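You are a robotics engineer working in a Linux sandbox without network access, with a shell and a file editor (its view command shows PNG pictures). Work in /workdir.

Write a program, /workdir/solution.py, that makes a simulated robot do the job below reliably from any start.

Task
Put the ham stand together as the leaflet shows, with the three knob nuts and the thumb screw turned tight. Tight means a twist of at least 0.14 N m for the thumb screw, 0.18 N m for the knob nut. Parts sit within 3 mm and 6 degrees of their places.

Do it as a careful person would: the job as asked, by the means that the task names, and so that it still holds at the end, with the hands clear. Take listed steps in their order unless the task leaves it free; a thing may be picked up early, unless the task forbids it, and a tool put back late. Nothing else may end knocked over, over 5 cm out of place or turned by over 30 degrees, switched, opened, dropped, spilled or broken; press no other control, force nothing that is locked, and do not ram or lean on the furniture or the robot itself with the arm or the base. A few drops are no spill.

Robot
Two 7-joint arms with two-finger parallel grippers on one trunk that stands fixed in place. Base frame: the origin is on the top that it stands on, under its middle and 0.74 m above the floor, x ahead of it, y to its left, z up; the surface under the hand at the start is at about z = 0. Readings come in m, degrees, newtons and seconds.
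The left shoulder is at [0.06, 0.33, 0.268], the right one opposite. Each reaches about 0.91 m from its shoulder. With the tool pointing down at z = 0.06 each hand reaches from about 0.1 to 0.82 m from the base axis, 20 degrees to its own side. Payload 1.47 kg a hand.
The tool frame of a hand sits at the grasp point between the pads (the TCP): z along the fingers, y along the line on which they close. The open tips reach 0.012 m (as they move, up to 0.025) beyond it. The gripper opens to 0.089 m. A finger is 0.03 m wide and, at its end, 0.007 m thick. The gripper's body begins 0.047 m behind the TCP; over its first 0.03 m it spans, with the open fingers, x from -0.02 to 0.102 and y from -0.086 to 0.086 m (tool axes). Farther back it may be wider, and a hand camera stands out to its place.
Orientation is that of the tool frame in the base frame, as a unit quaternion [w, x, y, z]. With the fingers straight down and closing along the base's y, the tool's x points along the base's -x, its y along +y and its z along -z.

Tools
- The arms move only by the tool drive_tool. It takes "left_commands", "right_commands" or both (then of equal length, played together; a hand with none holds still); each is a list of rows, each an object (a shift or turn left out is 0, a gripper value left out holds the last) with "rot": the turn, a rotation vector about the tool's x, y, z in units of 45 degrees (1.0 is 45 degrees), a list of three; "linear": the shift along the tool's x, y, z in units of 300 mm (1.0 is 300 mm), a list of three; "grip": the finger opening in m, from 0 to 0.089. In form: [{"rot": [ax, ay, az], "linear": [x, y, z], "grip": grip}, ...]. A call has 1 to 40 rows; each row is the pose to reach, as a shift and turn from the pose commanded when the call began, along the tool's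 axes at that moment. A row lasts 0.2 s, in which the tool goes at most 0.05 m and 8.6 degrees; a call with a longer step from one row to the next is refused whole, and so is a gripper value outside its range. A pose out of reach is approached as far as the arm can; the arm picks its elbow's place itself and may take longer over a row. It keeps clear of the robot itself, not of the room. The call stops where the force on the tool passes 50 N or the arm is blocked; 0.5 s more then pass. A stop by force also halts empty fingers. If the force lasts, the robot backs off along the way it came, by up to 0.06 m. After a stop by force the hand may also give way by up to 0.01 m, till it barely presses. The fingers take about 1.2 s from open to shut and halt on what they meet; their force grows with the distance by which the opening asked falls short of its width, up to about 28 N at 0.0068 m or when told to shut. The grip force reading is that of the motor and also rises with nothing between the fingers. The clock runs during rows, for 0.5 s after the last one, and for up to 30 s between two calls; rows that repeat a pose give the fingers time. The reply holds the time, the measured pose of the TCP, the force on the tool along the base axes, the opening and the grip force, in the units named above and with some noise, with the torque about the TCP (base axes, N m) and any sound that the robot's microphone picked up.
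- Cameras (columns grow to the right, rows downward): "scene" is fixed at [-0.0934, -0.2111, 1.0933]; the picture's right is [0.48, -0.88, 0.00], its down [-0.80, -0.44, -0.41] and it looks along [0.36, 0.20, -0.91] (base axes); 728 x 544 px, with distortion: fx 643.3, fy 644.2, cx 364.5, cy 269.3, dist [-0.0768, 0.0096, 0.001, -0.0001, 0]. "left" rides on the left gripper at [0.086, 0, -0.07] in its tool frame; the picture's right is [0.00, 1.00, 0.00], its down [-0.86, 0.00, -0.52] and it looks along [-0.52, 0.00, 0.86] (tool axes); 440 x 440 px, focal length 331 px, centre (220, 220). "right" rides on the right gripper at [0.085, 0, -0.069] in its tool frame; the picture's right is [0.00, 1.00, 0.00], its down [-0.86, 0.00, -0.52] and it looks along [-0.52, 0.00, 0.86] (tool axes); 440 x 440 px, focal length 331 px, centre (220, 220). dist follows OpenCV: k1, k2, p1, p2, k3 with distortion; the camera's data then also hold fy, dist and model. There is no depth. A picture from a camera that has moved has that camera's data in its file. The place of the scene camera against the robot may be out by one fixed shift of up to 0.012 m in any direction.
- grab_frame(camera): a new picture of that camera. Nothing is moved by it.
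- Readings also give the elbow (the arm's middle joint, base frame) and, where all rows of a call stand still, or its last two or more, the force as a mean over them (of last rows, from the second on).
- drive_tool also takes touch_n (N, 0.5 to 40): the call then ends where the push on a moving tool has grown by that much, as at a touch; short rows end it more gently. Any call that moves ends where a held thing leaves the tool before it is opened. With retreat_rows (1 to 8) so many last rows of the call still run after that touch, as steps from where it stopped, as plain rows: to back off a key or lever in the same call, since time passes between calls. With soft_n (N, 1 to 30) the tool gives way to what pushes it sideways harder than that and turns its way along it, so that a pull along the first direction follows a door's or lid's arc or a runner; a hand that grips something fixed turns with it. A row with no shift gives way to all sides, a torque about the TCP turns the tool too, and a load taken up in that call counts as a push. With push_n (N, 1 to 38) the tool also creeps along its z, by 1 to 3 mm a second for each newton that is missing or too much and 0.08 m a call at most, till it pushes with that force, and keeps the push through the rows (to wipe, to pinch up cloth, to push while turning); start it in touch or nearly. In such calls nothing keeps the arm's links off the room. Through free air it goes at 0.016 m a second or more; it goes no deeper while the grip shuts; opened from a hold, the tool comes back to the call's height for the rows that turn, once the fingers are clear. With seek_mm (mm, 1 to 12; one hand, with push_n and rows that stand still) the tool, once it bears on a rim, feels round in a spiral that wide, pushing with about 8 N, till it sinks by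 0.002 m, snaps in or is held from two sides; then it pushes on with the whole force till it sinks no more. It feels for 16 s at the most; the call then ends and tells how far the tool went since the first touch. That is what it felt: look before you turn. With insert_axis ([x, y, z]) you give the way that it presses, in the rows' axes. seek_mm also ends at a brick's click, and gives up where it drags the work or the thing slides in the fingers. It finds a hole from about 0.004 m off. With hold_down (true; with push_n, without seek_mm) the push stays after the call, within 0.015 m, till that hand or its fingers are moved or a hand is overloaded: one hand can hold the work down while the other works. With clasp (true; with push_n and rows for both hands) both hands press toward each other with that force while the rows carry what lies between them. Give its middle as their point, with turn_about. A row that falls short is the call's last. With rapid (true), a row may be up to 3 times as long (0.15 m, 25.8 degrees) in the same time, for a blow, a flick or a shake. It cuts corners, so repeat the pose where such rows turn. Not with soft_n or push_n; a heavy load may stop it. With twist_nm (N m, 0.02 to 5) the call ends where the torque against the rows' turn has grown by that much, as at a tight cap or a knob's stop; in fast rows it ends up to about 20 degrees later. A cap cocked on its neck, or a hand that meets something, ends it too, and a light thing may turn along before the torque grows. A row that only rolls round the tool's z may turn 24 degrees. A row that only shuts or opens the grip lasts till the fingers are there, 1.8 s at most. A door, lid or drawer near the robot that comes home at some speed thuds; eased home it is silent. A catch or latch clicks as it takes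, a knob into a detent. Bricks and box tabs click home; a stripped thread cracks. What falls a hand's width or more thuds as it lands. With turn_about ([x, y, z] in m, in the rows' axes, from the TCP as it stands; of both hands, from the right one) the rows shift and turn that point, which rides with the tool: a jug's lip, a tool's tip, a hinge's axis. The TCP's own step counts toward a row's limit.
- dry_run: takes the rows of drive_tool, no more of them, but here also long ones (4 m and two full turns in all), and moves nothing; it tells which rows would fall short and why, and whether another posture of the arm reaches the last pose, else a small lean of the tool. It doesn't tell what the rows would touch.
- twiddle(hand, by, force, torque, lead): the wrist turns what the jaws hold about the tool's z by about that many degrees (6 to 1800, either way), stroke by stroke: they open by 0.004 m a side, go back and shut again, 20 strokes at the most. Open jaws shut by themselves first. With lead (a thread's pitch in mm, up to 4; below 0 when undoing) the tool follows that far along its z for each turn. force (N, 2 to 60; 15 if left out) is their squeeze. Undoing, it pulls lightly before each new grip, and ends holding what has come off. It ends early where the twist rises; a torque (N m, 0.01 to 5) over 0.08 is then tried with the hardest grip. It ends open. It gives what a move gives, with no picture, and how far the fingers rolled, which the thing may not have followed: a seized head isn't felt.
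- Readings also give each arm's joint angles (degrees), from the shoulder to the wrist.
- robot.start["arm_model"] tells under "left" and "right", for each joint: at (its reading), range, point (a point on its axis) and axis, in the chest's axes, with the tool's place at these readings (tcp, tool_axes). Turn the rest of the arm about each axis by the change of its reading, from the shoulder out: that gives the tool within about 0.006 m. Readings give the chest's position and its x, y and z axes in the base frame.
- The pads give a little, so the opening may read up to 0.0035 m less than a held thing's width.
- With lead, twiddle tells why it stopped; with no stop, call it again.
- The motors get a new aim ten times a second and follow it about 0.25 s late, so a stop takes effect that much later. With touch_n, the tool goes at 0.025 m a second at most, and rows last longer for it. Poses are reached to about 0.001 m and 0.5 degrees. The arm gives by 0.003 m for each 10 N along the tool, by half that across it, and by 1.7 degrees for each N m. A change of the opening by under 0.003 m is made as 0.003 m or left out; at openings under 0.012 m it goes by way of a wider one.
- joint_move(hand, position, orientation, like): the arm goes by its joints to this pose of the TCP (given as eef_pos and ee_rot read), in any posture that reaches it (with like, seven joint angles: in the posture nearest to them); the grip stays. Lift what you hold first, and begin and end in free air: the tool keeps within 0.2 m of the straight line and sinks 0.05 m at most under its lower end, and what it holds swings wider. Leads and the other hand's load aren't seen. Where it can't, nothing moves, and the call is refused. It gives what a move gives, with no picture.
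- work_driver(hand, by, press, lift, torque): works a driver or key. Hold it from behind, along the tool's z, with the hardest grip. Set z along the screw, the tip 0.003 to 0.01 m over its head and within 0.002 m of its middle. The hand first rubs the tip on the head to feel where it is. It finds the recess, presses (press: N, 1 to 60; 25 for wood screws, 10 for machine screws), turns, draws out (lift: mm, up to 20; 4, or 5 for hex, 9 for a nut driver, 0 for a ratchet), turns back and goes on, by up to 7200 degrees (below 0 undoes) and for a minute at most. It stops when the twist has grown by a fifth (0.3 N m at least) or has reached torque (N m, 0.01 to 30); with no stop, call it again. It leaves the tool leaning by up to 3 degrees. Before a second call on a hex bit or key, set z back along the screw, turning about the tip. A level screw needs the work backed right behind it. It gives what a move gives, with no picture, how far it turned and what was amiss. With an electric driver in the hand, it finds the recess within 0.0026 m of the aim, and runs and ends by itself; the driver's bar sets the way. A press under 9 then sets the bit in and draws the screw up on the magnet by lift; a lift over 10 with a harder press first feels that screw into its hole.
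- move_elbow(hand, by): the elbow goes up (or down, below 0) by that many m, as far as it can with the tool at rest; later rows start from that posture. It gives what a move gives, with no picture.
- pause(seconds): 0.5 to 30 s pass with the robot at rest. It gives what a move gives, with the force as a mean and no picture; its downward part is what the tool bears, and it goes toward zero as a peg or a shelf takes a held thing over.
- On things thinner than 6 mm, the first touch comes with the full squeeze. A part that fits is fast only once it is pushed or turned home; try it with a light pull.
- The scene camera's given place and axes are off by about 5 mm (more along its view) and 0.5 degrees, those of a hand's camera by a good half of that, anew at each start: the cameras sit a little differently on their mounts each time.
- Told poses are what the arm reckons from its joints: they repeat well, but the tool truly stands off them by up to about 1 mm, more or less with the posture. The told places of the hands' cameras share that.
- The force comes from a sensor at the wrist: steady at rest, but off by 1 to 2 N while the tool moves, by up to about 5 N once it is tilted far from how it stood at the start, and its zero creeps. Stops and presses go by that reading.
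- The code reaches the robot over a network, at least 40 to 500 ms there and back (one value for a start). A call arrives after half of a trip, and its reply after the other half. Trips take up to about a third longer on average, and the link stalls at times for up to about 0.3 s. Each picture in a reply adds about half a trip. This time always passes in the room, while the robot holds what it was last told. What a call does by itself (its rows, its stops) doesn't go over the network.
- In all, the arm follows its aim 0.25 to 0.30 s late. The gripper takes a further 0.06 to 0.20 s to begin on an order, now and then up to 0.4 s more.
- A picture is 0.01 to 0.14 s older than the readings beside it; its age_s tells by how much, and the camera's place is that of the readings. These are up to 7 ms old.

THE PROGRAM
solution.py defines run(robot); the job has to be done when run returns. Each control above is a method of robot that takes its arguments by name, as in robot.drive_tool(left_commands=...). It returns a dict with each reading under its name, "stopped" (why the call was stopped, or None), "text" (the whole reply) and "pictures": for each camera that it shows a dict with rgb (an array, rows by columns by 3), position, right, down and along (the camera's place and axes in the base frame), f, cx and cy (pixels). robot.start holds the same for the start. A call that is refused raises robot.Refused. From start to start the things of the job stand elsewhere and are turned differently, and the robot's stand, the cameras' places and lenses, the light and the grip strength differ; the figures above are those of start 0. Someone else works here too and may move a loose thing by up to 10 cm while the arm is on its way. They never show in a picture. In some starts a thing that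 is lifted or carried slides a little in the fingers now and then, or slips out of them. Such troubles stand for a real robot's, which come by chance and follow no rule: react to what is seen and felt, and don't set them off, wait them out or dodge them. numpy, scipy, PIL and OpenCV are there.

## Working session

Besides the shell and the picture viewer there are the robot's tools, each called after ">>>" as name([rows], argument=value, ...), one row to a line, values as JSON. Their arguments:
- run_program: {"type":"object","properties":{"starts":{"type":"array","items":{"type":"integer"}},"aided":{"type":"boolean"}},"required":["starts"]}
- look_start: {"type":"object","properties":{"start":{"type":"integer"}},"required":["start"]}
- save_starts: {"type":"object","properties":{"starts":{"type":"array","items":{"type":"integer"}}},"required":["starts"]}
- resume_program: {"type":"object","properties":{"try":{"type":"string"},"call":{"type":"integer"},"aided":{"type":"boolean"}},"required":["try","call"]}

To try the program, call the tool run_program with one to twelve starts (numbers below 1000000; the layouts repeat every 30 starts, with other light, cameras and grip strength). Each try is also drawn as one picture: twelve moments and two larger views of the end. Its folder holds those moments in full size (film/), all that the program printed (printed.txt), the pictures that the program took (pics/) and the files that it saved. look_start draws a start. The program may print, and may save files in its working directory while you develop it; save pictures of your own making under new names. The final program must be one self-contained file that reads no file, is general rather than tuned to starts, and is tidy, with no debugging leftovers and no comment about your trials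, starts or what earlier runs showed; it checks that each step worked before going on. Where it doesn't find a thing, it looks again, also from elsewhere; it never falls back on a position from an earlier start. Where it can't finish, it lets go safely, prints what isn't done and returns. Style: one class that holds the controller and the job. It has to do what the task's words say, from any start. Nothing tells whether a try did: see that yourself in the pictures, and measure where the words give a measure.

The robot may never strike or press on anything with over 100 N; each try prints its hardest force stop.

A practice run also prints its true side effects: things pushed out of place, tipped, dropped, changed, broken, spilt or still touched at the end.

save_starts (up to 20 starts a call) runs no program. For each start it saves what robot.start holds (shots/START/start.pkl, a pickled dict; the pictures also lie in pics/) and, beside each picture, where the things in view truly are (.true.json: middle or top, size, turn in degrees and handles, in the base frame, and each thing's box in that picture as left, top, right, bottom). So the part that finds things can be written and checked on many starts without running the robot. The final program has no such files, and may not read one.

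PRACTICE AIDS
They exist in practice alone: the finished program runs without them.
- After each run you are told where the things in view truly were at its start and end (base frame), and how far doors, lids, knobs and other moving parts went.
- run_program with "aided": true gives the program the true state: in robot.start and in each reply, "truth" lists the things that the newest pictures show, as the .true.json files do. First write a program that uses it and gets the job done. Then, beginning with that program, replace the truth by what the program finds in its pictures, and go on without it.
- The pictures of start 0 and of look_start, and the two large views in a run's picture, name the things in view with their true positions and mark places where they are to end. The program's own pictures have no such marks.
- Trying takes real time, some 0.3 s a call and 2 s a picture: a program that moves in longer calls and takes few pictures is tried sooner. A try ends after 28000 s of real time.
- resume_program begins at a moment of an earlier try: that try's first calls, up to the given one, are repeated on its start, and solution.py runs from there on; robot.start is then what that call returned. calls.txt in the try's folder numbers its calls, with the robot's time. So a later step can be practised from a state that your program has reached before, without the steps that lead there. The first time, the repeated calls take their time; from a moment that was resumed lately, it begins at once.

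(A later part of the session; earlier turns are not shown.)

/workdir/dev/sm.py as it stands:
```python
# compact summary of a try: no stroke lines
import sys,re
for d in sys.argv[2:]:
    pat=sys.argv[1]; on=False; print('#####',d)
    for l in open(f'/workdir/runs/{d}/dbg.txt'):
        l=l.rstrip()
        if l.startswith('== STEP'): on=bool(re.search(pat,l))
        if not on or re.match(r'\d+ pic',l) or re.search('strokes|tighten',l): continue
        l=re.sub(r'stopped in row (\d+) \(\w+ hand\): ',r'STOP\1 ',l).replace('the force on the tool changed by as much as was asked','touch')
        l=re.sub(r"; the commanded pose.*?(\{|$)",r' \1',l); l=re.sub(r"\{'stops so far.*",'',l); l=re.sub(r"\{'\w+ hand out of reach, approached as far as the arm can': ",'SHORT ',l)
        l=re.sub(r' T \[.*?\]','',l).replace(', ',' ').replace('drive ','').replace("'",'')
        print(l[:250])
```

```bash
cd /workdir; python3 dev/sm.py "square arm" 029_start328 | grep -v "travel<vantage\|joint " | cut -c1-160 | tail -22; grep -h "misfit square arm" runs/028_*/dbg.txt runs/029_*/dbg.txt | grep True | tr -d '\n' | sed 's/misfit square arm//g; s/True/;/g'; echo; grep -h "misfit hoop" runs/028_*/dbg.txt runs/029_*/dbg.txt | grep True | tr -d '\n' | sed 's/misfit hoop//g; s/True/;/g'; echo;  grep -h "misfit column" runs/028_*/dbg.txt | grep True | tr -d '\n' | sed 's/misfit column//g; s/True/;/g'; echo; grep -h "misfit cradle block" runs/028_*/dbg.txt | grep True | tr -d '\n' | sed 's/misfit cradle block//g; s/True/;/g'
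```

```text
271 532s move<pick r 5  [537.5 -166.3 79.3] y81.6 F [-0.3 0.8 -0.4] w 0.0221 28.1 j [32 18 100]
272 536s travel<set_in r 15  [485.8 -116.3 228.9] y1.7 F [-0.6 0.7 -0.3] w 0.0221 28.0 j [26 11 86]
273 539s travel<set_in r 14  [414.0 -67.5 282.9] y-90.5 F [-0.7 0.4 -0.1] w 0.0221 27.9 j [31 -2 78]
   fit 66 arm held 0.74/0.74 L471 [-0.2 0.8 -1.3] 0.5d err [-0.3 -0.4 -4.2] yaw0 tilt 0/180
   fit 67 column  0.94/0.94 L248 [0.0 -0.7 0.0] 0.3d err [-0.4 -1.0 -1.3] yaw-1 tilt 0/0
275 541s move<set_in r 3  [415.0 -67.0 239.7] y-90.7 F [-1.2 0.6 0.2] w 0.0221 27.4 j [33 -2 82]
   fit 68 arm held 0.75/0.75 L470 [0.0 -0.1 -0.3] 0.1d err [-0.1 -0.5 -4.6] yaw0 tilt 0/180
   fit 69 column  0.91/0.91 L514 [-0.1 -0.1 -0.0] 0.2d err [-0.6 -1.0 -1.3] yaw-1 tilt 0/0
277 542s move<set_in r 2  [414.8 -67.6 236.4] y-90.7 F [-1.1 0.7 0.0] w 0.0221 28.1 j [33 -2 82]
   above [-0.4 -0.2 83.4]
278 544s feel<set_in r 9 {touch_n: 6} [415.0 -67.5 228.3] y-91.3 F [-1.1 0.5 -0.2] w 0.0221 27.7 j [34 -2 82]
   above [-0.1 -0.3 75.3]
279 548s feel<set_in r 16 {touch_n: 6} [414.5 -67.3 156.4] y-91.3 F [-1.1 0.4 -0.1] w 0.0221 27.7 j [39 0 86]
   above [-1.0 -0.4 3.6]
280 550s feel<set_in r 8 {touch_n: 6} [414.6 -67.5 148.8] y-90.5 F [-1.0 0.5 -0.1] w 0.0221 28.0 j [39 0 86]
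   above [-0.5 0.3 -4.1]
281 552s fingers<release r 1  [414.4 -67.3 148.8] y-90.8 F [-1.1 0.5 0.77] w 0.0337 0.2 j [39 0 86]
282 553s move<release r 5  [415.3 2.4 187.7] y-90.7 F [-1.0 0.4 0.6] w 0.0337 0.0 j [50 -1 61]
   fit 70 board  0.89/0.89 L1436 [-0.1 -0.3 0.5] 0.1d err [0.3 -0.4 -0.3] yaw0 tilt 0/0
   fit 71 column  0.86/0.86 L1456 [0.4 0.5 0.2] 0.3d err [-0.5 0.2 -0.5] yaw0 tilt 0/0
   fit 72 arm  0.72/0.72 L612 [-0.1 0.6 -1.2] 0.5d err [-0.1 -0.6 -1.9] yaw0 tilt 1/180
   misfit square arm [-0.5 0.6 -1.4] -0.1 True
    [0.5, 0.0, 0.0] 0.2 ;    [0.7, -0.3, 0.1] 0.6 ;    [-0.1, -0.1, -0.2] -0.1 ;    [0.9, 0.2, -0.3] -0.5 ;    [0.6, 0.7, -0.6] -0.3 ;    [-0.2, -0.2, -0.0] 0.0 ;    [0.6, 0.2, -0.2] -0.4 ;    [0.4, -0.5, 0.2] -0.2 ;    [-0.6, 0.2, -0.3] -0.7 ;    [-0.1, -0.3, 0.2] 0.4 ;    [-0.3, -0.3, -0.1] 0.9 ;    [-0.7, -0.5, 0.2] -0.2 ;    [-0.3, -0.1, -0.2] 0.1 ;    [-0.4, -0.9, 0.3] 0.1 ;    [0.0, -0.1, -0.1] -0.6 ;    [0.1, -0.0, 0.0] -0.5 ;    [0.1, -0.0, 0.1] 0.6 ;    [0.7, -0.6, -1.4] -0.3 ;    [0.3, 0.5, 0.3] -0.9 ;    [0.8, 0.8, -0.0] -0.4 ;    [0.4, -0.1, 0.2] -0.1 ;    [-0.5, 0.6, -1.4] -0.1 ;    [0.4, 0.3, -0.1] 0.6 ;
    [-0.1, 0.0, -0.5] -1.0 ;    [0.5, 0.4, 0.7] 1.3 ;    [-0.0, -0.3, 0.0] 0.4 ;    [-0.3, -0.6, -0.1] -0.9 ;    [0.1, -0.9, -1.5] -0.4 ;    [0.3, -0.1, -0.2] -0.4 ;    [-0.4, -0.2, -0.0] 0.5 ;    [-0.5, -0.8, -0.1] -0.0 ;    [-0.1, -0.6, -0.5] -0.4 ;    [0.3, -1.0, -0.1] -0.4 ;    [0.6, -0.1, -0.0] 0.2 ;    [0.3, -0.6, -0.6] -0.7 ;    [0.4, 0.7, 0.0] -0.5 ;    [-0.9, 0.1, -0.2] 0.2 ;    [0.2, 0.7, -0.1] 0.5 ;    [0.3, 0.8, 0.4] -2.2 ;    [0.2, 0.8, 0.3] -1.4 ;    [-0.5, 0.4, -0.2] -0.9 ;    [-0.4, -0.3, -0.5] 1.7 ;
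    [-0.8, 1.0, -0.1] -0.1 ;    [0.7, 0.3, -0.3] 0.3 ;    [-0.4, 0.9, 0.3] 0.0 ;    [-0.3, 1.1, 0.0] 0.1 ;    [0.6, 0.7, -0.0] 0.1 ;    [-0.0, 0.5, -0.0] 0.2 ;    [-0.4, 0.3, -0.1] -0.1 ;    [0.1, 0.8, -0.1] -0.1 ;    [0.7, 0.1, 0.1] 0.2 ;    [-1.1, 0.3, -0.3] 0.3 ;    [0.4, 0.9, 0.1] -0.3 ;    [0.1, 0.6, 0.3] -0.1 ;
    [0.2, 0.3, -0.1] -0.0 ;    [0.6, 0.4, -0.0] -0.3 ;    [0.2, 0.2, -0.1] 0.4 ;    [0.4, 0.5, 0.3] 0.1 ;    [0.2, -0.2, 0.5] -0.4 ;    [0.0, -0.2, -0.3] 0.0 ;    [0.1, 0.5, 0.0] 0.2 ;    [-0.1, -0.5, 0.0] 0.4 ;    [-0.3, -0.3, -0.1] -0.2 ;    [0.5, 0.5, -0.3] 0.0 ;    [0.6, 0.2, 0.1] -0.2 ;    [-0.2, -0.1, 0.1] 0.0 ;
```

```bash
cd /workdir; python3 dev/sm.py hoop 029_start312 | grep -v "travel<vantage\|joint " | cut -c1-190 | sed -n 12,90p
```

```text
417 916s move<pick l 5  [340.0 525.9 208.4] y0.1 F [-0.1 -0.4 -1.9] w 0.0221 28.4 j [-26 -23 143]
418 918s travel<set_in l 9  [283.7 284.7 326.1] y-0.0 F [0.0 -0.2 -1.9] w 0.0221 27.8 j [-50 5 140]
419 920s set_in l 1  [284.0 285.0 326.0] y-0.0 F [-0.04 -0.18 -0.82] w 0.0255 0.0 j [-50 5 140]
420 922s fingers<set_in l 1  [284.0 285.0 326.0] y-0.0 F [-0.03 -0.17 -0.52] w 0.0105 0.2 j [-50 5 140]
-- DROP hoop hover
!! TROUBLE slipped (on purpose)
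== STEP hoop after call 420
   fit 119 board  0.77/0.78 L1913 [0.3 0.0 0.6] 0.0d err [-0.1 -0.2 0.5] yaw0 tilt 0/0
   fit 120 arm  0.77/0.78 L150 [-0.2 -0.5 -0.0] 1.0d err [-0.2 -0.8 -1.7] yaw1 tilt 0/180
   fit 121 hoop  0.19/0.18 L1184 NONE
   misfit hoop [-0.7 0.2 0.0] -0.9 False
   fit 122 board  0.77/0.77 L2708 [-0.2 -0.2 0.3] 0.0d err [-0.3 -0.4 0.8] yaw0 tilt 0/0
   fit 123 arm  0.77/0.77 L220 [0.1 0.1 -0.0] 0.3d err [-0.3 -0.9 -1.4] yaw1 tilt 0/180
   fit 124 hoop  0.23/0.25 L2091 NONE
   misfit hoop [-0.6 0.1 0.0] -1.2 False
-- find 125 hoop [283.0 284.0 129.0]
   found True [247.0 184.0 37.0] err [0.2 -0.5 0.0] yaw78 tilt 90/90
-- DRAG hoop [247.0 184.0 37.0] by [-65.0 -27.0 0.0]
435 980s travel<park l 13  [364.7 441.9 422.0] y-8.0 F [-0.2 -0.4 -0.6] w 0.0887 0.1 j [-18 -7 101]
436 983s travel<park l 13  [85.3 627.4 554.9] y85.0 F [-0.1 -0.3 -0.7] w 0.0887 0.1 j [4 -43 53]
440 993s travel r 14  [441.0 -577.1 415.0] y-59.5 F [-0.2 0.6 -0.6] w 0.0 22.2 j [11 22 72]
441 996s travel r 13  [567.5 -161.9 250.7] y-34.9 F [0.1 0.5 -1.0] w 0.0 22.7 j [22 43 90]
443 1001s travel r 13  [246.7 184.0 92.1] y-10.1 F [-0.2 0.6 -0.7] w 0.0 22.0 j [25 18 109]
444 1004s feel r 14 {touch_n: 3} [247.1 183.5 44.3] y-10.1 F [-0.2 0.3 -0.3] w 0.0 22.3 j [30 17 110] STOP12 touch 
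445 1008s  r 15 {push_n: 5} [187.6 160.7 44.4] y-10.3 F [6.5 4.8 4.4] w 0.0 22.4 j [24 18 120]
446 1010s move r 4  [177.8 153.3 117.3] y-9.8 F [-0.1 0.6 -1.0] w 0.0 22.1 j [15 21 119]
-- find 126 hoop [254.0 240.0 37.0]
   found True [192.0 139.0 37.0] err [4.3 -23.9 0.3] yaw46 tilt 90/90
-- DRAGGED hoop [-55.0 -44.0 0.0] of [-65.0 -27.0 0.0]
-- grasp hoop right lean 0 > 0 w 0.078
457 1060s travel<grasp r 5  [188.0 150.2 134.6] y110.8 F [-0.1 0.5 -1.0] w 0.0887 0.0 j [12 5 119]
   fit 127 hoop  0.68/0.69 L1062 [0.3 -0.0 -0.1] 1.2d err [4.6 -23.9 0.2] yaw44 tilt 90/90
459 1062s move<grasp r 3  [187.9 150.3 88.9] y112.0 F [-0.4 0.5 -1.0] w 0.0884 0.0 j [16 5 121]
   fit 128 hoop  0.66/0.66 L1306 [-0.3 0.3 -0.2] 0.5d err [4.3 -23.6 -0.0] yaw59 tilt 90/90
461 1063s move<grasp r 2  [187.7 152.0 89.4] y111.2 F [-0.5 0.3 -1.0] w 0.0884 0.1 j [16 5 121]
462 1066s feel<grasp r 9 {touch_n: 6} [188.0 150.5 54.1] y111.3 F [-0.2 0.3 -0.7] w 0.0884 0.1 j [20 5 122]
463 1067s fingers<grasp r 1  [187.9 150.4 54.2] y111.3 F [-0.3 0.31 -0.6] w 0.0775 28.0 j [20 5 122]
464 1069s move<pick r 5  [187.6 150.1 104.5] y111.3 F [-0.2 0.5 -2.5] w 0.0775 27.7 j [14 6 121]
465 1073s travel<put_down r 13  [466.5 0.8 78.1] y60.1 F [-0.3 0.0 -2.1] w 0.0775 27.7 j [22 -12 116]
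   fit 129 hoop held 0.66/0.66 L1780 [0.0 -0.0 0.0] 0.2d err [-15.2 -18.6 -0.1] yaw-10 tilt 90/90
467 1075s move<put_down r 3  [464.8 -0.1 33.9] y59.6 F [-0.4 0.3 -2.1] w 0.0775 28.0 j [27 -13 116]
468 1077s feel<put_down r 13 {touch_n: 2.5} [466.1 0.6 28.1] y59.8 F [-0.8 0.4 -0.2] w 0.0775 27.9 j [28 -12 116] STOP10 touch 
469 1078s fingers<release r 1  [466.2 0.6 28.0] y59.8 F [-0.32 0.2 -0.55] w 0.0887 0.0 j [28 -12 116]
470 1080s move<release r 5  [465.9 0.8 108.5] y59.8 F [-0.1 0.5 -1.0] w 0.0887 0.1 j [19 -14 114]
== STEP hoop after call 470
-- grasp hoop left lean 30 > 60 w 0.078
471 1085s travel<park r 16  [498.8 -534.3 351.2] y-14.5 F [-0.3 0.4 -0.5] w 0.0887 0.0 j [14 -43 82]
473 1090s travel<park r 15  [85.8 -630.3 554.1] y-84.8 F [-0.1 0.4 -0.6] w 0.0887 0.0 j [5 -32 52]
477 1101s travel<grasp l 18  [513.5 474.7 357.0] y-35.7 F [0.0 -0.3 -0.7] w 0.0887 0.1 j [12 31 84]
479 1106s travel<grasp l 17  [490.2 41.6 89.0] y-119.8 F [0.0 -0.2 -0.3] w 0.0887 0.0 j [25 26 114]
   fit 130 hoop  0.59/0.60 L1272 [0.3 0.7 -0.0] 0.5d err [-15.6 -18.1 -0.0] yaw-8 tilt 90/90
482 1110s move<grasp l 3  [478.2 22.4 51.5] y-120.6 F [-0.2 -0.5 -0.7] w 0.0887 0.0 j [27 4 114]
   fit 131 hoop  0.57/0.57 L1619 [-1.0 -0.2 0.1] 1.9d err [-16.6 -18.2 0.0] yaw-16 tilt 90/90
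484 1112s move<grasp l 2  [478.9 20.8 51.5] y-122.3 F [-0.3 -0.1 -1.1] w 0.0887 0.1 j [28 4 113]
485 1114s feel<grasp l 8 {touch_n: 6} [469.6 6.7 21.7] y-122.5 F [-0.2 -0.1 -0.7] w 0.0887 0.0 j [31 6 114]
486 1116s fingers<grasp l 1  [469.6 6.8 21.9] y-122.5 F [-0.38 0.01 -0.38] w 0.0779 28.3 j [31 6 114]
487 1117s move<pick l 5  [469.5 6.6 72.0] y-122.5 F [0.0 -0.3 -2.2] w 0.0779 27.8 j [25 6 114]
488 1121s travel<set_in l 11  [313.8 109.4 180.9] y-115.7 F [-0.3 -0.4 -1.9] w 0.0779 28.1 j [1 8 123]
489 1124s travel<set_in l 10  [282.8 272.4 282.0] y-88.8 F [-0.6 -0.3 -1.7] w 0.0779 27.9 j [-17 15 137]
   fit 132 hoop held 0.71/0.72 L1922 [0.1 0.1 0.2] 0.3d err [-4.3 0.4 -23.8] yaw0 tilt 0/160
   fit 133 arm  0.00/0.00 L0 NONE
491 1126s move<set_in l 3  [282.8 272.4 239.0] y-90.2 F [-0.6 0.0 -1.6] w 0.0779 28.4 j [-14 15 141]
   fit 134 hoop held 0.70/0.70 L1922 [0.1 0.0 -0.0] 0.3d err [-4.4 0.4 -23.8] yaw-0 tilt 0/159
   fit 135 arm  0.19/0.17 L348 NONE
493 1128s move<set_in l 2  [282.8 272.3 233.6] y-90.2 F [-0.4 -0.4 -1.6] w 0.0779 27.9 j [-13 15 141]
   above [0.0 -0.2 28.7]
494 1130s feel<set_in l 8 {touch_n: 6} [283.3 272.6 226.3] y-90.5 F [-0.7 -0.3 -1.6] w 0.0779 27.6 j [-12 15 141]
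   above [-0.5 -0.3 21.5]
495 1132s feel<set_in l 5 {touch_n: 6} [283.5 272.4 208.7] y-90.8 F [-0.2 -0.1 -1.6] w 0.0779 27.8 j [-11 15 143]
   above [0.6 0.1 3.7]
496 1135s feel<set_in l 8 {touch_n: 6} [283.0 272.2 200.9] y-90.3 F [-0.5 -0.1 -1.5] w 0.0779 27.7 j [-10 15 143]
   above [0.2 0.0 -4.0]
497 1136s fingers<release l 1  [283.1 272.2 201.0] y-90.3 F [-0.5 -0.09 -0.48] w 0.0887 0.1 j [-10 15 143]  {heard: thud thud}
498 1138s move<release l 5  [284.7 202.6 241.5] y-90.3 F [-0.6 0.0 -0.5] w 0.0887 0.0 j [-3 19 128]
   fit 136 board  0.25/0.35 L820 NONE
!! TROUBLE the board is not where it was
== STEP hoop after call 502
-- find 137 board [283.0 150.0 1.0]
   found True [227.0 133.0 29.0] err [-0.1 -1.0 0.0] yaw-0 tilt 0/0
```

```bash
cd /workdir; ls; ls dev runs | head -80; wc -l src/*.py; cat dev/build.sh; diff -rq src tmp/src_v10
```

```text
dev
pics
runs
shots
solution.py
src
start0
tmp
dev:
a1.py
a2.py
base.py
build.sh
c1.py
c2.py
c3.py
c4.py
c5.py
c6.py
cal.py
cn.py
cov.py
cov.sh
data.py
debug.py
dr.py
dr2.py
dr3.py
dr4.py
dr5.py
dr6.py
dr7.py
e1.py
e2.py
e3.py
e4.py
e5.py
e6.py
e7.py
ed.py
fake.py
far.py
ff.sh
fv.py
k1.py
kin.py
kn.py
kn2.py
lm.py
lm2.py
lm3.py
loosen.py
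m1.py
m2.py
m3.py
map.py
meas.py
ov.py
p1.py
p2.py
p3.py
q1.py
q2.py
r1.py
r2.py
sheet.py
sl.py
sm.py
stress.py
sv.py
sv2.py
t1.py
t2.py
t3.py
t4.py
t5.py
v1.py
v2.py
v3.py
v4.py
v5.py
v6.py
v7.py
x1.py
x2.py

runs:
003_start0
   85 src/a_geometry.py
  206 src/b_shapes.py
  414 src/c_vision.py
  213 src/d_arms.py
  857 src/e_job.py
 1775 total
#!/bin/bash
cd /workdir
python3 - "$@" <<'P'
import sys
t='\n\n'.join(open(f'/workdir/src/{n}.py').read().strip('\n')+'\n' for n in('a_geometry','b_shapes','c_vision','d_arms','e_job'))
for extra in sys.argv[1:]: t+=open(f'/workdir/dev/{extra}.py').read()
open('/workdir/solution.py','w').write(t); compile(t,'solution.py','exec'); print(len(t.splitlines()),'lines')
P
Files src/e_job.py and tmp/src_v10/e_job.py differ
```

```bash
cd /workdir; sed -n 1,620p src/e_job.py
```

```text
# ---------------------------------------------------------------------------------------- the job

def leaflet_step(name, kind, on, seat, entry, twist=0.0):
    """The part sits at seat in the frame of what it is on, entry below where the two first meet. A knob has a least twist."""
    return Record(name=name, kind=kind, on=on, seat=shift(*np.array(seat) * MM), entry=entry * MM, twist=twist)


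STEPS = (leaflet_step("column", "column", "board", (-135, 0, 26), 17),
         leaflet_step("first knob nut", "nut", "board", (*STUDS[0], 31), 12, 0.2),
         leaflet_step("second knob nut", "nut", "board", (*STUDS[1], 31), 12, 0.2),
         leaflet_step("cradle block", "block", "board", (90, 0, 26), 32),
         leaflet_step("third knob nut", "nut", "board", (*STUDS[2], 46), 12, 0.2),
         leaflet_step("swivel cradle", "cradle", "cradle block", (45, 0, 2), 18),
         leaflet_step("square arm", "arm", "column", (0, 0, 5), 80),
         leaflet_step("hoop", "hoop", "square arm", (0, 0, 99), 26),
         leaflet_step("thumb screw", "screw", "hoop", (0, 0, 98), 16, 0.16),
         leaflet_step("drip dish", "dish", "board", (-45, 0, 20), 6))
RACK = {"arm": shift(-0.05, 0, 0.004) @ turn(z=90), "hoop": shift(0.035, 0, 0.006) @ turn(z=90)}
SEARCH_ORDER = ("column", "hoop", "block", "dish", "cradle", "arm", "screw", "nut")
OUTLOOKS = ((0.42, (-60, -25, 10, 45)), (0.32, (-80, -40, 0, 40, 80)), (0.5, (-45, -10, 25, 60)))  # reach, bearings
PITCH = 1.25 * MM
PARKED, SWIVEL = 85, 55  # the bearing of a waiting hand, and how much farther its broad shoulder is turned
NOTCH = 7.5  # degrees between the poses of a turning stroke
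HOVER = 0.08  # how far back from a grip the hand first looks at the part
LIFT = 0.05
SQUEEZE = 0.011  # by how much the opening asked for falls short of a gripped width
PLAY = 4.5  # degrees by which the square arm can turn in the column, either way
MARGIN = 0.002  # the room that plans keep round the hand, as long as there are such plans
TRIES = 16


def destination(poses, rise, stroke=0, watched=None):
    """Poses that would all do for a part, with the room wanted above them and for turning it on to the next ones.

    watched is a point that the hand's camera has to see from there.
    """
    return Record(poses=np.array(poses), rise=rise, stroke=stroke, watched=watched)


class HamStand:
    """Finds the parts and mounts them in the leaflet's order. One hand works while the other is parked."""

    def __init__(self, robot):
        self.robot, self.state = robot, robot.start
        chest = np.array(self.state["chest position"])
        self.arms = {hand: arm_from(self.state["arm_model"][hand], chest) for hand in HANDS}
        self.cameras = {hand: Record(mount=inverse(self.tool(hand)) @ picture_pose(self.state["pictures"][hand]), error=EYE)
                        for hand in HANDS}
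        self.own = [thing_at("pole", EYE)] + [thing_at("mount", shift(*arm.shoulder[:2])) for arm in self.arms.values()]
        self.fixtures, self.loose, self.mounted, self.done = [], [], {}, set()
        self.hand, self.held, self.outline = "right", None, None
        self.balked, self.margin = [], MARGIN

    # ------------------------------------------------------------------------------ what is where

    def things(self, *but):
        """Everything but what the hand holds."""
        everything = [*self.own, *self.fixtures, *self.mounted.values(), *self.loose]
        return [thing for thing in everything if all(thing is not one for one in (self.held, *but))]

    def facing(self, hand, bearing):
        """The frame on the table under a hand's shoulder, turned outward by this bearing."""
        shoulder = self.arms[hand].shoulder
        return shift(*shoulder[:2]) @ turn(z=bearing * np.sign(shoulder[1]))

    def parked(self, hand):
        """The other arm, as it stands while this hand works."""
        other, = set(HANDS) - {hand}
        return [thing_at("upper arm", self.facing(other, PARKED + SWIVEL)), thing_at("forearm", self.facing(other, PARKED))]

    def parts(self, kind):
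        return [part for part in self.loose if part.kind == kind]

    def aboard(self, parts):
        """Those of these loose parts that have fallen onto the board."""
        return [part for part in parts if floor_at(moved(part.pose, part.shape.middle), self.mounted.values())[2]]

    def note(self, thing, pose):
        """Notes a thing's new pose; what is mounted goes along with the board."""
        change = pose @ inverse(thing.pose)
        for one in self.mounted.values() if thing.kind == "board" else [thing]:
            one.pose = change @ one.pose

    def seat(self, step):
        return self.mounted[step.on].pose @ step.seat

    def seats(self, step):
        """The poses in which the step's part sits right, in the tightening sense."""
        ways = [turn(z=-yaw) for yaw in range(0, 360, 15)] if step.twist else SHAPES[step.kind].twins
        return destination(self.seat(step) @ ways, step.entry + LIFT, 2 if step.twist else 0, self.seat(step)[:, 3])

    def assume(self, step, height=0.0):
        """Notes a step's part as being so far over its seat; a knob keeps its turn."""
        part, seat = self.mounted[step.name], self.seat(step)
        part.pose = seat @ shift(z=height) @ turn(z=heading(inverse(seat) @ part.pose) if step.twist else 0)

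    # ------------------------------------------------------------------------------------- moving

    def tool(self, hand=None):
        hand = hand or self.hand
        w, x, y, z = self.state[hand + "_ee_rot"]
        return frame(Rotation.from_quat([x, y, z, w]).as_matrix().T, self.state[hand + "_eef_pos"])

    def reading(self, name):
        return np.array(self.state[f"{self.hand}_{name}"])

    def call(self, control, **arguments):
        """Runs one of the robot's controls, and keeps track of what the hand holds."""
        self.state = getattr(self.robot, control)(**arguments)
        if self.held:
            self.note(self.held, self.tool() @ inverse(self.held.grip.pose))
            if self.reading("width") < self.held.grip.width - 0.007 or "left the tool" in (self.state["stopped"] or ""):
                part, self.held = self.held, None
                part.pose, part.lost = shift(z=part.home[2, 3] - part.pose[2, 3]) @ part.pose, True
                raise RuntimeError(f"the {part.kind} slipped out of the fingers")

    def drive(self, poses, openings=(), **options):
        """Leads the working hand through these poses, a row each. Tells why it stopped early, if it did."""
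        base, waiting = self.tool(), list(itertools.zip_longest(poses, openings))
        while waiting:
            rows = []
            for pose, opening in itertools.takewhile(lambda row: apart(base, row[0])[1] < 172, waiting[:40]):
                change = inverse(base) @ pose
                rows.append({"rot": (rotation_vector(change) / 45).tolist(), "linear": (change[:3, 3] / 0.3).tolist()})
                if opening is not None:
                    rows[-1]["grip"] = float(opening)
            self.call("drive_tool", **{self.hand + "_commands": rows}, **options)
            if self.state["stopped"]:
                return self.state["stopped"]
            base, waiting = waiting[len(rows) - 1][0], waiting[len(rows):]
        return None

    def go(self, poses, goal, opening=None):
        """Moves through free air towards a goal. A hand that falls short goes back a little, and shuns that goal."""
        way = [self.tool(), *line(self.tool(), poses[0]), *poses[1:]]
        stopped = self.drive([*way[1:], way[-1]], [opening])
        gaps = [np.dot(apart(self.tool(), pose), (1, 0.002)) for pose in way]
        if stopped or gaps[-1] > 0.012:
            self.balked.append((self.hand, goal))
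            back = way[max(np.argmin(gaps) - 1, 0)::-1][:3]
            self.drive(line(self.tool(), back[0]) + back[1:])
            raise RuntimeError(f"the {self.hand} hand fell short of a pose: {stopped or 'out of reach'}")

    def move(self, pose, stride=0.03):
        self.go(line(self.tool(), pose, stride), pose)

    def feel(self, pose, force, stride=0.005):
        """Goes slowly and straight to a pose. Tells whether it touched something on the way."""
        return bool(self.drive(line(self.tool(), pose, stride) + [pose], touch_n=force))

    def press(self, poses, force, **options):
        """Leads the hand through these poses while it presses straight down."""
        self.drive(poses, push_n=force, insert_axis=(-self.tool()[2, :3]).tolist(), **options)

    def fingers(self, opening):
        self.drive([self.tool()], [opening])

    def balls(self, opening=None):
        """The balls that cover the working hand and what it holds."""
        width = round(float(self.reading("width")), 3)
        balls = np.vstack([hand_balls(one, one) for one in {width, opening or width}])
        if self.held:
            edges = self.held.shape.edges[:, :3]
            points = moved(inverse(self.held.grip.pose), edges[::max(1, len(edges) // 60)])
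            balls = np.vstack([balls, np.c_[points, np.full(len(points), 0.003)]])
        return balls

    def repose(self, pose, swivel=0):
        """Goes by the joints to a pose, into the elbow-up posture that all planning takes for granted, if the robot can.

        An upright upper arm can also be swivelled outward, while the forearm stays.
        """
        like = postures(self.arms[self.hand], pose[None])[0][0] + (-swivel, 0, swivel, 0, 0, 0, 0)
        if swivel:
            pose = forward(self.arms[self.hand], like[None])[0][0]
        x, y, z, w = Rotation.from_matrix(pose[:3, :3]).as_quat().tolist()
        with contextlib.suppress(self.robot.Refused):
            self.call("joint_move", hand=self.hand, position=pose[:3, 3].tolist(), orientation=[w, x, y, z], like=like.tolist())

    def travel(self, goal, opening=None):
        """Goes to a pose round all that is in the way, and raises the elbow again wherever it has strayed."""
        arm, things = self.arms[self.hand], self.things() + self.parked(self.hand)
        rows = route(arm, self.tool(), goal, self.balls(opening), things, 0.0 if self.balked else 0.006)
        if not rows:
            self.balked.append((self.hand, goal))
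            raise RuntimeError(f"there is no free way for the {self.hand} hand")
        for leg in np.array_split(rows, math.ceil(len(rows) / 18)):
            self.go(leg, goal, opening)
            change = np.linspace(self.reading("joint angles"), postures(arm, leg[-1:])[0][0], 7)
            if abs(change[0, 2]) > 25 and clearance(arm, change, self.balls(), things).min() > 0.012:
                self.repose(leg[-1])

    def outlook(self, reach, bearing):
        """The pose from which the hand sees the table round its shoulder."""
        eye = self.facing(self.hand, bearing) @ shift(reach, 0, 0.55) @ turn(z=180) @ turn(y=23) @ DOWN
        return eye @ shift(*-self.cameras[self.hand].mount[:3, 3])

    def park(self):
        """Folds the arm up beside its shoulder, where it is out of the other's way and reaches out little."""
        pose = self.facing(self.hand, PARKED) @ shift(0.3, 0, 0.555) @ turn(y=20) @ turn(z=180) @ DOWN
        self.travel(pose)
        self.repose(pose, SWIVEL)

    def take_turn(self, hand):
        if hand != self.hand:
            self.park()
            self.hand = hand
            self.repose(self.tool())

    def unfold(self):
        """Leaves the right arm parked, and the left one over the table."""
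        self.repose(self.outlook(0.42, 45))
        self.park()
        self.hand = "left"
        self.repose(self.outlook(0.42, -25))

    # ------------------------------------------------------------------------------------ looking

    def look(self):
        picture = self.robot.grab_frame(camera=self.hand)["pictures"][self.hand]
        view = new_view(picture, self.cameras[self.hand], self.reading("eef_pos"), float(self.reading("width")))
        if self.held:
            view.riders.append(thing_at(self.held.kind, view.tool @ inverse(self.held.grip.pose)))
        return view

    def survey(self):
        """Finds everything on the table anew, and looks again from elsewhere while something is missing."""
        views = []
        for reach, bearings in OUTLOOKS:
            for hand in sorted(HANDS, key=lambda one: one != self.hand):
                order = bearings if hand == self.hand else bearings[::-1]
                self.take_turn(hand)
                for bearing in order:
                    self.travel(self.outlook(reach, bearing), WIDEST)
                    views.append(self.look())
            if self.take_stock(views):
                return
        if "board" not in self.mounted or self.mounted["board"].lost:
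            raise RuntimeError("the board is not to be seen")

    def take_stock(self, views):
        """Lists what these views show. Tells whether nothing is missing."""
        by_camera = [[view for view in views if view.camera is camera] for camera in self.cameras.values()]
        uncalibrated = [own for own in by_camera if own[0].camera.error is EYE]
        for own in by_camera:
            own[0].camera.table = table_light(own)
        self.outline = table_outline(table_map(views))
        self.fixtures, self.loose = [], []
        found = searched("board", views, self.own, self.outline)
        if not found:
            return False
        board = self.mounted.setdefault("board", found)
        self.note(board, found.pose)
        for kind in ("leaflet", "tray", "rack"):
            self.fixtures += filter(None, [searched(kind, views, self.things(), self.outline)])
        for own in uncalibrated:
            calibrate(own, [board, *self.fixtures])
        wanted = [step.kind for step in STEPS if step.name not in self.mounted]
        self.loose = [part for part in self.racked(views) if part.kind in wanted]
        for kind in SEARCH_ORDER:
            for _ in range(wanted.count(kind) - len(self.parts(kind))):
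                found = searched(kind, views, self.things(), self.outline)
                if not found and len(views) > 2 * len(OUTLOOKS[0][1]):
                    found = searched(kind, views, self.things(), self.outline, [])
                self.loose += filter(None, [found])
        for own in uncalibrated:
            calibrate(own, [board, *self.fixtures, *self.loose])
        for thing in [board, *self.fixtures, *self.loose]:
            fit = fitted(thing, views, self.things(), spread(3, 3, 1, 0.3, 0.3, 2))
            self.note(thing, settled(fit, self.things(thing), 0.003 if thing.kind in GRIPS else 1.0))
            thing.lost = False
        return len(self.loose) == len(wanted) and len(self.fixtures) == 3

    def racked(self, views):
        """The parts that stand in the rack, whichever way round it is."""
        ways = [[]]
        for rack, flip in itertools.product([thing for thing in self.fixtures if thing.kind == "rack"], (0, 180)):
            guesses = [thing_at(kind, rack.pose @ turn(z=flip) @ slot, sunk=0.03) for kind, slot in RACK.items()]
< truncated lines 279-374 >
...hand to work at each pose, with room to back off along the tool and to rise."""
        costs, things = np.zeros(len(poses)), things + self.parked(hand)
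        stops = [poses, *[shift(z=up) @ poses for up in np.arange(rise, 0.005, -0.02)],
                 *[poses @ shift(z=-behind) for behind in np.arange(back, 0.005, -0.03)]]
        for tools in stops:
            for pose in [pose for one, pose in self.balked if one == hand]:
                alike = np.einsum("nij,ij->n", tools[:, :3, :3], pose[:3, :3]) > 2.5
                costs[alike & (np.linalg.norm(tools[:, :3, 3] - pose[:3, 3], axis=1) < 0.025)] = np.inf
            live = np.isfinite(costs)
            if live.any():
                costs[live] = np.maximum(costs[live], effort(self.arms[hand], tools[live], balls, things, self.margin))
        return costs

    def handling(self, hand, part, place, grips, most_lean):
        """The cost of each grip on the part at each pose of a place, and the wrist's roll there."""
        tools = place.poses[:, None] @ np.array([grip.pose for grip in grips])
        widths = np.broadcast_to([grip.width for grip in grips], tools.shape[:2])
        costs, rolls = np.where(lean(tools) < most_lean, lean(tools) / 30, np.inf), np.zeros(tools.shape[:2])
        if place.watched is not None:
            sights = inverse(tools @ self.cameras[hand].mount) @ place.watched
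            costs[np.abs(sights[..., :2]).max(2) > 0.6 * sights[..., 2]] = np.inf
        for width in np.unique(widths[np.isfinite(costs)]):
            some, balls = np.isfinite(costs) & (widths == width), hand_balls(width, opening_for(width))
            costs[some] += self.access(hand, tools[some], balls, self.things(part), HOVER, place.rise)
            rolls[some] = postures(self.arms[hand], tools[some])[0][:, 6]
        return np.max([np.roll(costs, -k, 0) for k in range(place.stroke + 1)], 0), rolls

    def takings(self, hand, part, pose, place, most_lean):
        """The best grips with which a hand can take the part at a pose for this place, with their costs and rolls."""
        grips = [grip for grip in grips_of(part.kind) if abs((pose @ grip.pose)[2, 1]) < 0.7
                 and max(lean(pose @ grip.pose), lean(place.poses @ grip.pose).min()) < most_lean]
        if not grips:
            return []
        costs, rolls = self.handling(hand, part, destination([pose], part.sunk + LIFT), grips, most_lean)
        costs = costs[0] + [grip.dislike + 4 * abs((pose @ grip.pose)[2, 1]) for grip in grips]
        costs += np.abs(rolls[0] - self.state[hand + "_joint angles"][6]) / 800 + 0.2 * (hand != self.hand)
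        order = np.argsort(costs + [lean(place.poses @ grip.pose).min() / 30 for grip in grips])
        return [(grips[k], costs[k], rolls[0, k]) for k in order[:max(6, 600 // len(place.poses))] if np.isfinite(costs[k])]

    def plans(self, part, place, pose=None):
        """The ways to bring the part to a place with one grip, the best first: from a pose, or from where it is."""
        for most_lean in (8, 33, 70):
            found = []
            for hand in HANDS:
                if pose is None and part is self.held:
                    takings = [(part.grip, 0.0, self.reading("joint angles")[6])] * (hand == self.hand)
                else:
                    takings = self.takings(hand, part, part.pose if pose is None else pose, place, most_lean)
                if takings:
                    grips, first_costs, first_rolls = zip(*takings)
                    costs, rolls = self.handling(hand, part, place, grips, most_lean)
                    costs += first_costs + np.abs(rolls - first_rolls) / 800
                    found += [Record(cost=row.min(), hand=hand, grip=grips[row.argmin()], way=k, pose=place.poses[k])
                              for k, row in enumerate(costs) if np.isfinite(row.min())]
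            if found:
                return sorted(found, key=lambda plan: plan.cost)
        return []

    def free_spots(self, part, towards, reserved):
        """Spots of the table with room for the part, in easy reach of the shoulders nearest to it and to a point."""
        spots = np.array(list(itertools.product(np.arange(0.1, 0.7, 0.03), np.arange(-0.7, 0.7, 0.03), [0.0])))
        room = [cv2.pointPolygonTest(self.outline.astype(np.float32), (x, y), True) - 0.05 for x, y, _ in spots]
        room = np.min([room, *[box_distance(thing, spots) for thing in self.things(part) + reserved]], 0) - part.shape.radius
        costs = np.where(room > 0.012, 0.3 * np.exp(-np.abs(room) / 0.05), np.inf)
        for point in (part.pose[:3, 3], towards):
            shoulder = min((arm.shoulder for arm in self.arms.values()), key=lambda one: np.linalg.norm(one - point))
            costs += 9 * (np.linalg.norm(spots[:, :2] - shoulder[:2], axis=1) - 0.47) ** 2
            costs += 0.1 * np.linalg.norm(spots - point, axis=1)
        chosen = []
        while np.isfinite(costs.min()) and len(chosen) < 5:
            chosen.append(spots[costs.argmin()])
            costs[np.linalg.norm(spots - chosen[-1], axis=1) < 0.08] = np.inf
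        return chosen

    def layings(self, part, towards, *reserved):
        """Plans that set the part down on a free spot of the table, the more upright ones first."""
        spots = self.free_spots(part, towards, list(reserved))
        for rest in sorted(part.shape.rests, key=lambda one: -one[2, 2]) if spots else ():
            ways = {tuple(np.round(way[2, :3], 2)): way for way in rest @ part.shape.twins}.values()
            poses = [shift(*spot) @ turn(z=yaw) @ way for spot in spots for yaw in range(0, 360, 30) for way in ways]
            yield from self.plans(part, destination(poses, LIFT))[:12:3]

    def detour(self, part, step):
        """A plan that sets the part down on the table where it can be gripped better; None if no hand can lift it."""
        second_best = None
        for plan in self.layings(part, self.seat(step)[:3, 3]):
            if self.plans(part, self.seats(step), plan.pose):
                return plan
            second_best = second_best or plan
        if second_best:
            self.dare_more()
        return second_best

    def way_out(self, part):
        """The level shift, best across the part's narrow side, that gives it most room and brings it into easy reach."""
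        def room(step):
            return min(depth_outside(thing.shape.planes, moved(inverse(thing.pose), points + step)).min()
                       for thing in self.things(part))

        def worth(step):
            spot = middle[:2] + step[:2]
            reach = min(abs(math.dist(spot, arm.shoulder[:2]) - 0.47) for arm in self.arms.values())
            edge = cv2.pointPolygonTest(self.outline.astype(np.float32), spot.tolist(), True) - part.shape.radius
            return min(room(step), 0.04) + min(edge, 0.05) - 0.3 * reach - 0.3 * np.ptp(points @ unit(step))

        middle, points = moved(part.pose, part.shape.middle), moved(part.pose, part.shape.edges[:, :3])
        points = points[points[:, 2] > points[:, 2].min() + 0.006]
        steps = [step for step in level(circle(140, sides=16), 0)
                 if min(room(share * step) for share in (0.25, 0.5, 0.75, 1)) > min(room(0.0), 0.0) - 0.002]
        if not steps:
            raise RuntimeError(f"the {part.kind} is hemmed in")
        return max(steps, key=worth)

    def arc(self, step, seat, things):
        """The hand and the upright poses, in the tightening sense, with which the knob at this seat is best turned."""
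        grip = GRIPS[step.kind][0]
        lowest = shift(*moved(seat, grip.point)) @ DOWN @ shift(z=0.0025 - finger_reach(grip.width))
        poses = np.array([swung(lowest, seat[:3, 3], -yaw) for yaw in np.arange(0, 360, NOTCH)])
        arcs = []
        for hand in HANDS:
            costs = self.access(hand, poses, hand_balls(grip.width, grip.width + 0.012), things, rise=LIFT)
            start, length = longest_run(np.where(costs < 1.2, costs, np.inf), 22)
            arcs.append((min(length, 13) + 4 * (hand == self.hand and length > 8), hand, np.roll(poses, -start, 0)[:length]))
        return max(arcs, key=lambda arc: arc[0])[1:]

    def in_way(self, pose):
        """The things that the board would meet on its way to this pose, and the parts that it would hem in."""
        def gap(thing, *poses):
            rim = np.vstack([moved(one, board.shape.edges[:, :3]) for one in poses])
            return depth_outside(thing.shape.planes, moved(inverse(thing.pose), rim)).min()

        board = self.mounted["board"]
        return [thing for thing in self.things(*self.mounted.values(), *self.aboard(self.loose))
                if gap(thing, *between(board.pose, pose, 8)) < 0.008
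                or (thing.kind in GRIPS and gap(thing, pose) < min(0.028, gap(thing, board.pose) - 0.005))]

    def workable(self, pose, stroke, cleared=()):
        """Whether, with the board at this pose, each knob that is left could be turned in strokes of so many degrees."""
        stand = {"board": thing_at("board", pose)}
        around = self.things(*self.mounted.values(), *self.aboard(self.loose), *self.parts("column"), *cleared)
        for step in STEPS:
            seat = stand[step.on].pose @ step.seat
            if step.twist and step.name not in self.done:
                if NOTCH * (len(self.arc(step, seat, [*around, *stand.values()])[1]) - 1) < stroke:
                    return False
            stand[step.name] = thing_at(step.kind, seat)
        return True

    def better_place(self):
        """The nearest pose along the board's own length where all knobs are well within reach; None if there is none."""
        for way in sorted(np.linspace(-0.2, 0.2, 41), key=abs):
            pose = self.mounted["board"].pose @ shift(way)
            blocking = self.in_way(pose)
            if all(thing.kind in GRIPS for thing in blocking):
                if all(self.workable(pose @ shift(slack), 60, blocking) for slack in (0, -0.01, 0.01)):
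                    return pose
        return None

    # ----------------------------------------------------------------------------------- handling

    def grasp(self, part, plan):
        """Closes the fingers on the part, looking at it from farther off and from close by on the way."""
        self.take_turn(plan.hand)
        grip, planned = plan.grip, part.pose @ plan.grip.pose
        self.travel(planned @ shift(z=-HOVER), opening_for(grip.width))
        for unsure in (2.0, 1.0):
            self.resight(part, [self.look()], spread(unsure, unsure, 0.15, 0.1, 0.1, 1.5 * unsure), spread(5, 5, 3, 5, 5, 8))
            if apart(planned, part.pose @ grip.pose)[0] > 0.008:
                raise RuntimeError(f"the {part.kind} lies otherwise than was planned for")
            self.move(part.pose @ grip.pose @ shift(z=-0.035))
        if not self.feel(part.pose @ grip.pose, 6):
            self.fingers(max(0.0, grip.width - SQUEEZE))
            if -0.005 < self.reading("width") - grip.width < 0.004:
                part.grip, part.home, self.held = squared_up(grip, inverse(part.pose) @ self.tool()), part.pose, part
                return
            self.fingers(opening_for(grip.width))
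        part.lost = True
        self.balked.append((self.hand, planned))
        self.move(planned @ shift(z=-HOVER))
        raise RuntimeError(f"the fingers did not get hold of the {part.kind}")

    def pick(self, part, plan):
        """Grips the part and lifts it; out of a socket by feel."""
        self.grasp(part, plan)
        clear = shift(z=part.sunk + LIFT) @ self.tool()
        if part.sunk and self.feel(shift(z=part.sunk) @ self.tool(), 12):
            part.lost = True
            self.release()
            raise RuntimeError(f"the {part.kind} is stuck")
        self.move(clear, 0.015)

    def release(self):
        """Opens the fingers a little and draws the hand back."""
        part, self.held = self.held, None
        self.fingers(min(part.grip.width + 0.012, WIDEST))
        self.move(self.tool() @ shift(z=-HOVER), 0.02)

    def put_down(self, pose):
        """Sets the held part down on the table."""
        self.travel(shift(z=LIFT) @ pose @ self.held.grip.pose)
        self.sight_held(self.look())
        target = pose @ self.held.grip.pose
        self.move(shift(z=0.006) @ target)
        self.feel(shift(z=-0.006) @ target, 2.5, 0.001)
        self.held.sunk = 0.0
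        self.release()

    def put_back(self):
        """Lowers the held part by touch to where it came from, and lets go. It has to be found anew."""
        part = self.held
        self.travel(shift(z=part.sunk + LIFT) @ part.home @ part.grip.pose)
        self.feel(shift(z=-0.003) @ part.home @ part.grip.pose, 3)
        part.lost = True
        self.release()

    def drag(self, part):
        """Draws a part that no grip fits out of its corner, or tips it over, with the shut fingertips on its top."""
        step = self.way_out(part)
        top = shift(*moved(part.pose, part.shape.middle)[:2], moved(part.pose, part.shape.corners)[:, 2].max())
        poses = np.array([top @ turn(z=yaw) @ turn(y=slant) @ DOWN @ turn(z=roll) @ shift(z=-finger_reach(0.0))
                          for yaw in range(0, 360, 20) for slant in (0, 20, 35, 50) for roll in range(0, 360, 90)])
        costs = {hand: lean(poses) / 30 + sum(self.access(hand, tools, hand_balls(0.0, 0.0), self.things(part), rise=LIFT)
                                              for tools in (poses, shift(*step) @ poses)) for hand in HANDS}
        hand = min(costs, key=lambda one: costs[one].min())
        if not np.isfinite(costs[hand].min()):
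            raise RuntimeError(f"no hand can reach the {part.kind}")
        pose = poses[costs[hand].argmin()]
        self.take_turn(hand)
        self.travel(shift(z=0.02) @ pose, 0.0)
        part.lost = True
        self.feel(shift(z=0.004 - top[2, 3]) @ pose, 3)
        self.press(line(self.tool(), shift(*step) @ self.tool(), 0.005), 5)
        self.move(shift(*step) @ shift(z=LIFT) @ pose)

    def make_room(self):
        """If a knob would be out of easy reach, clears the way and slides the board by its long stud and its pin."""
        board = self.mounted["board"]
        pose = None if self.workable(board.pose, 45) else self.better_place()
        if pose is None:
            return
        for part in self.in_way(pose):
            plan = next(self.layings(part, part.pose[:3, 3], thing_at("board", pose)), None)
            self.pick(part, plan or self.at_a_loss(f"no hand can move the {part.kind} out of the board's way"))
            self.put_down(plan.pose)
        plans = self.plans(board, destination([pose], 0.0)) or self.at_a_loss("no hand can slide the board")
        self.grasp(board, plans[0])
        self.drive(line(self.tool(), shift(*(pose - board.pose)[:3, 3]) @ self.tool(), 0.005), touch_n=25)
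```

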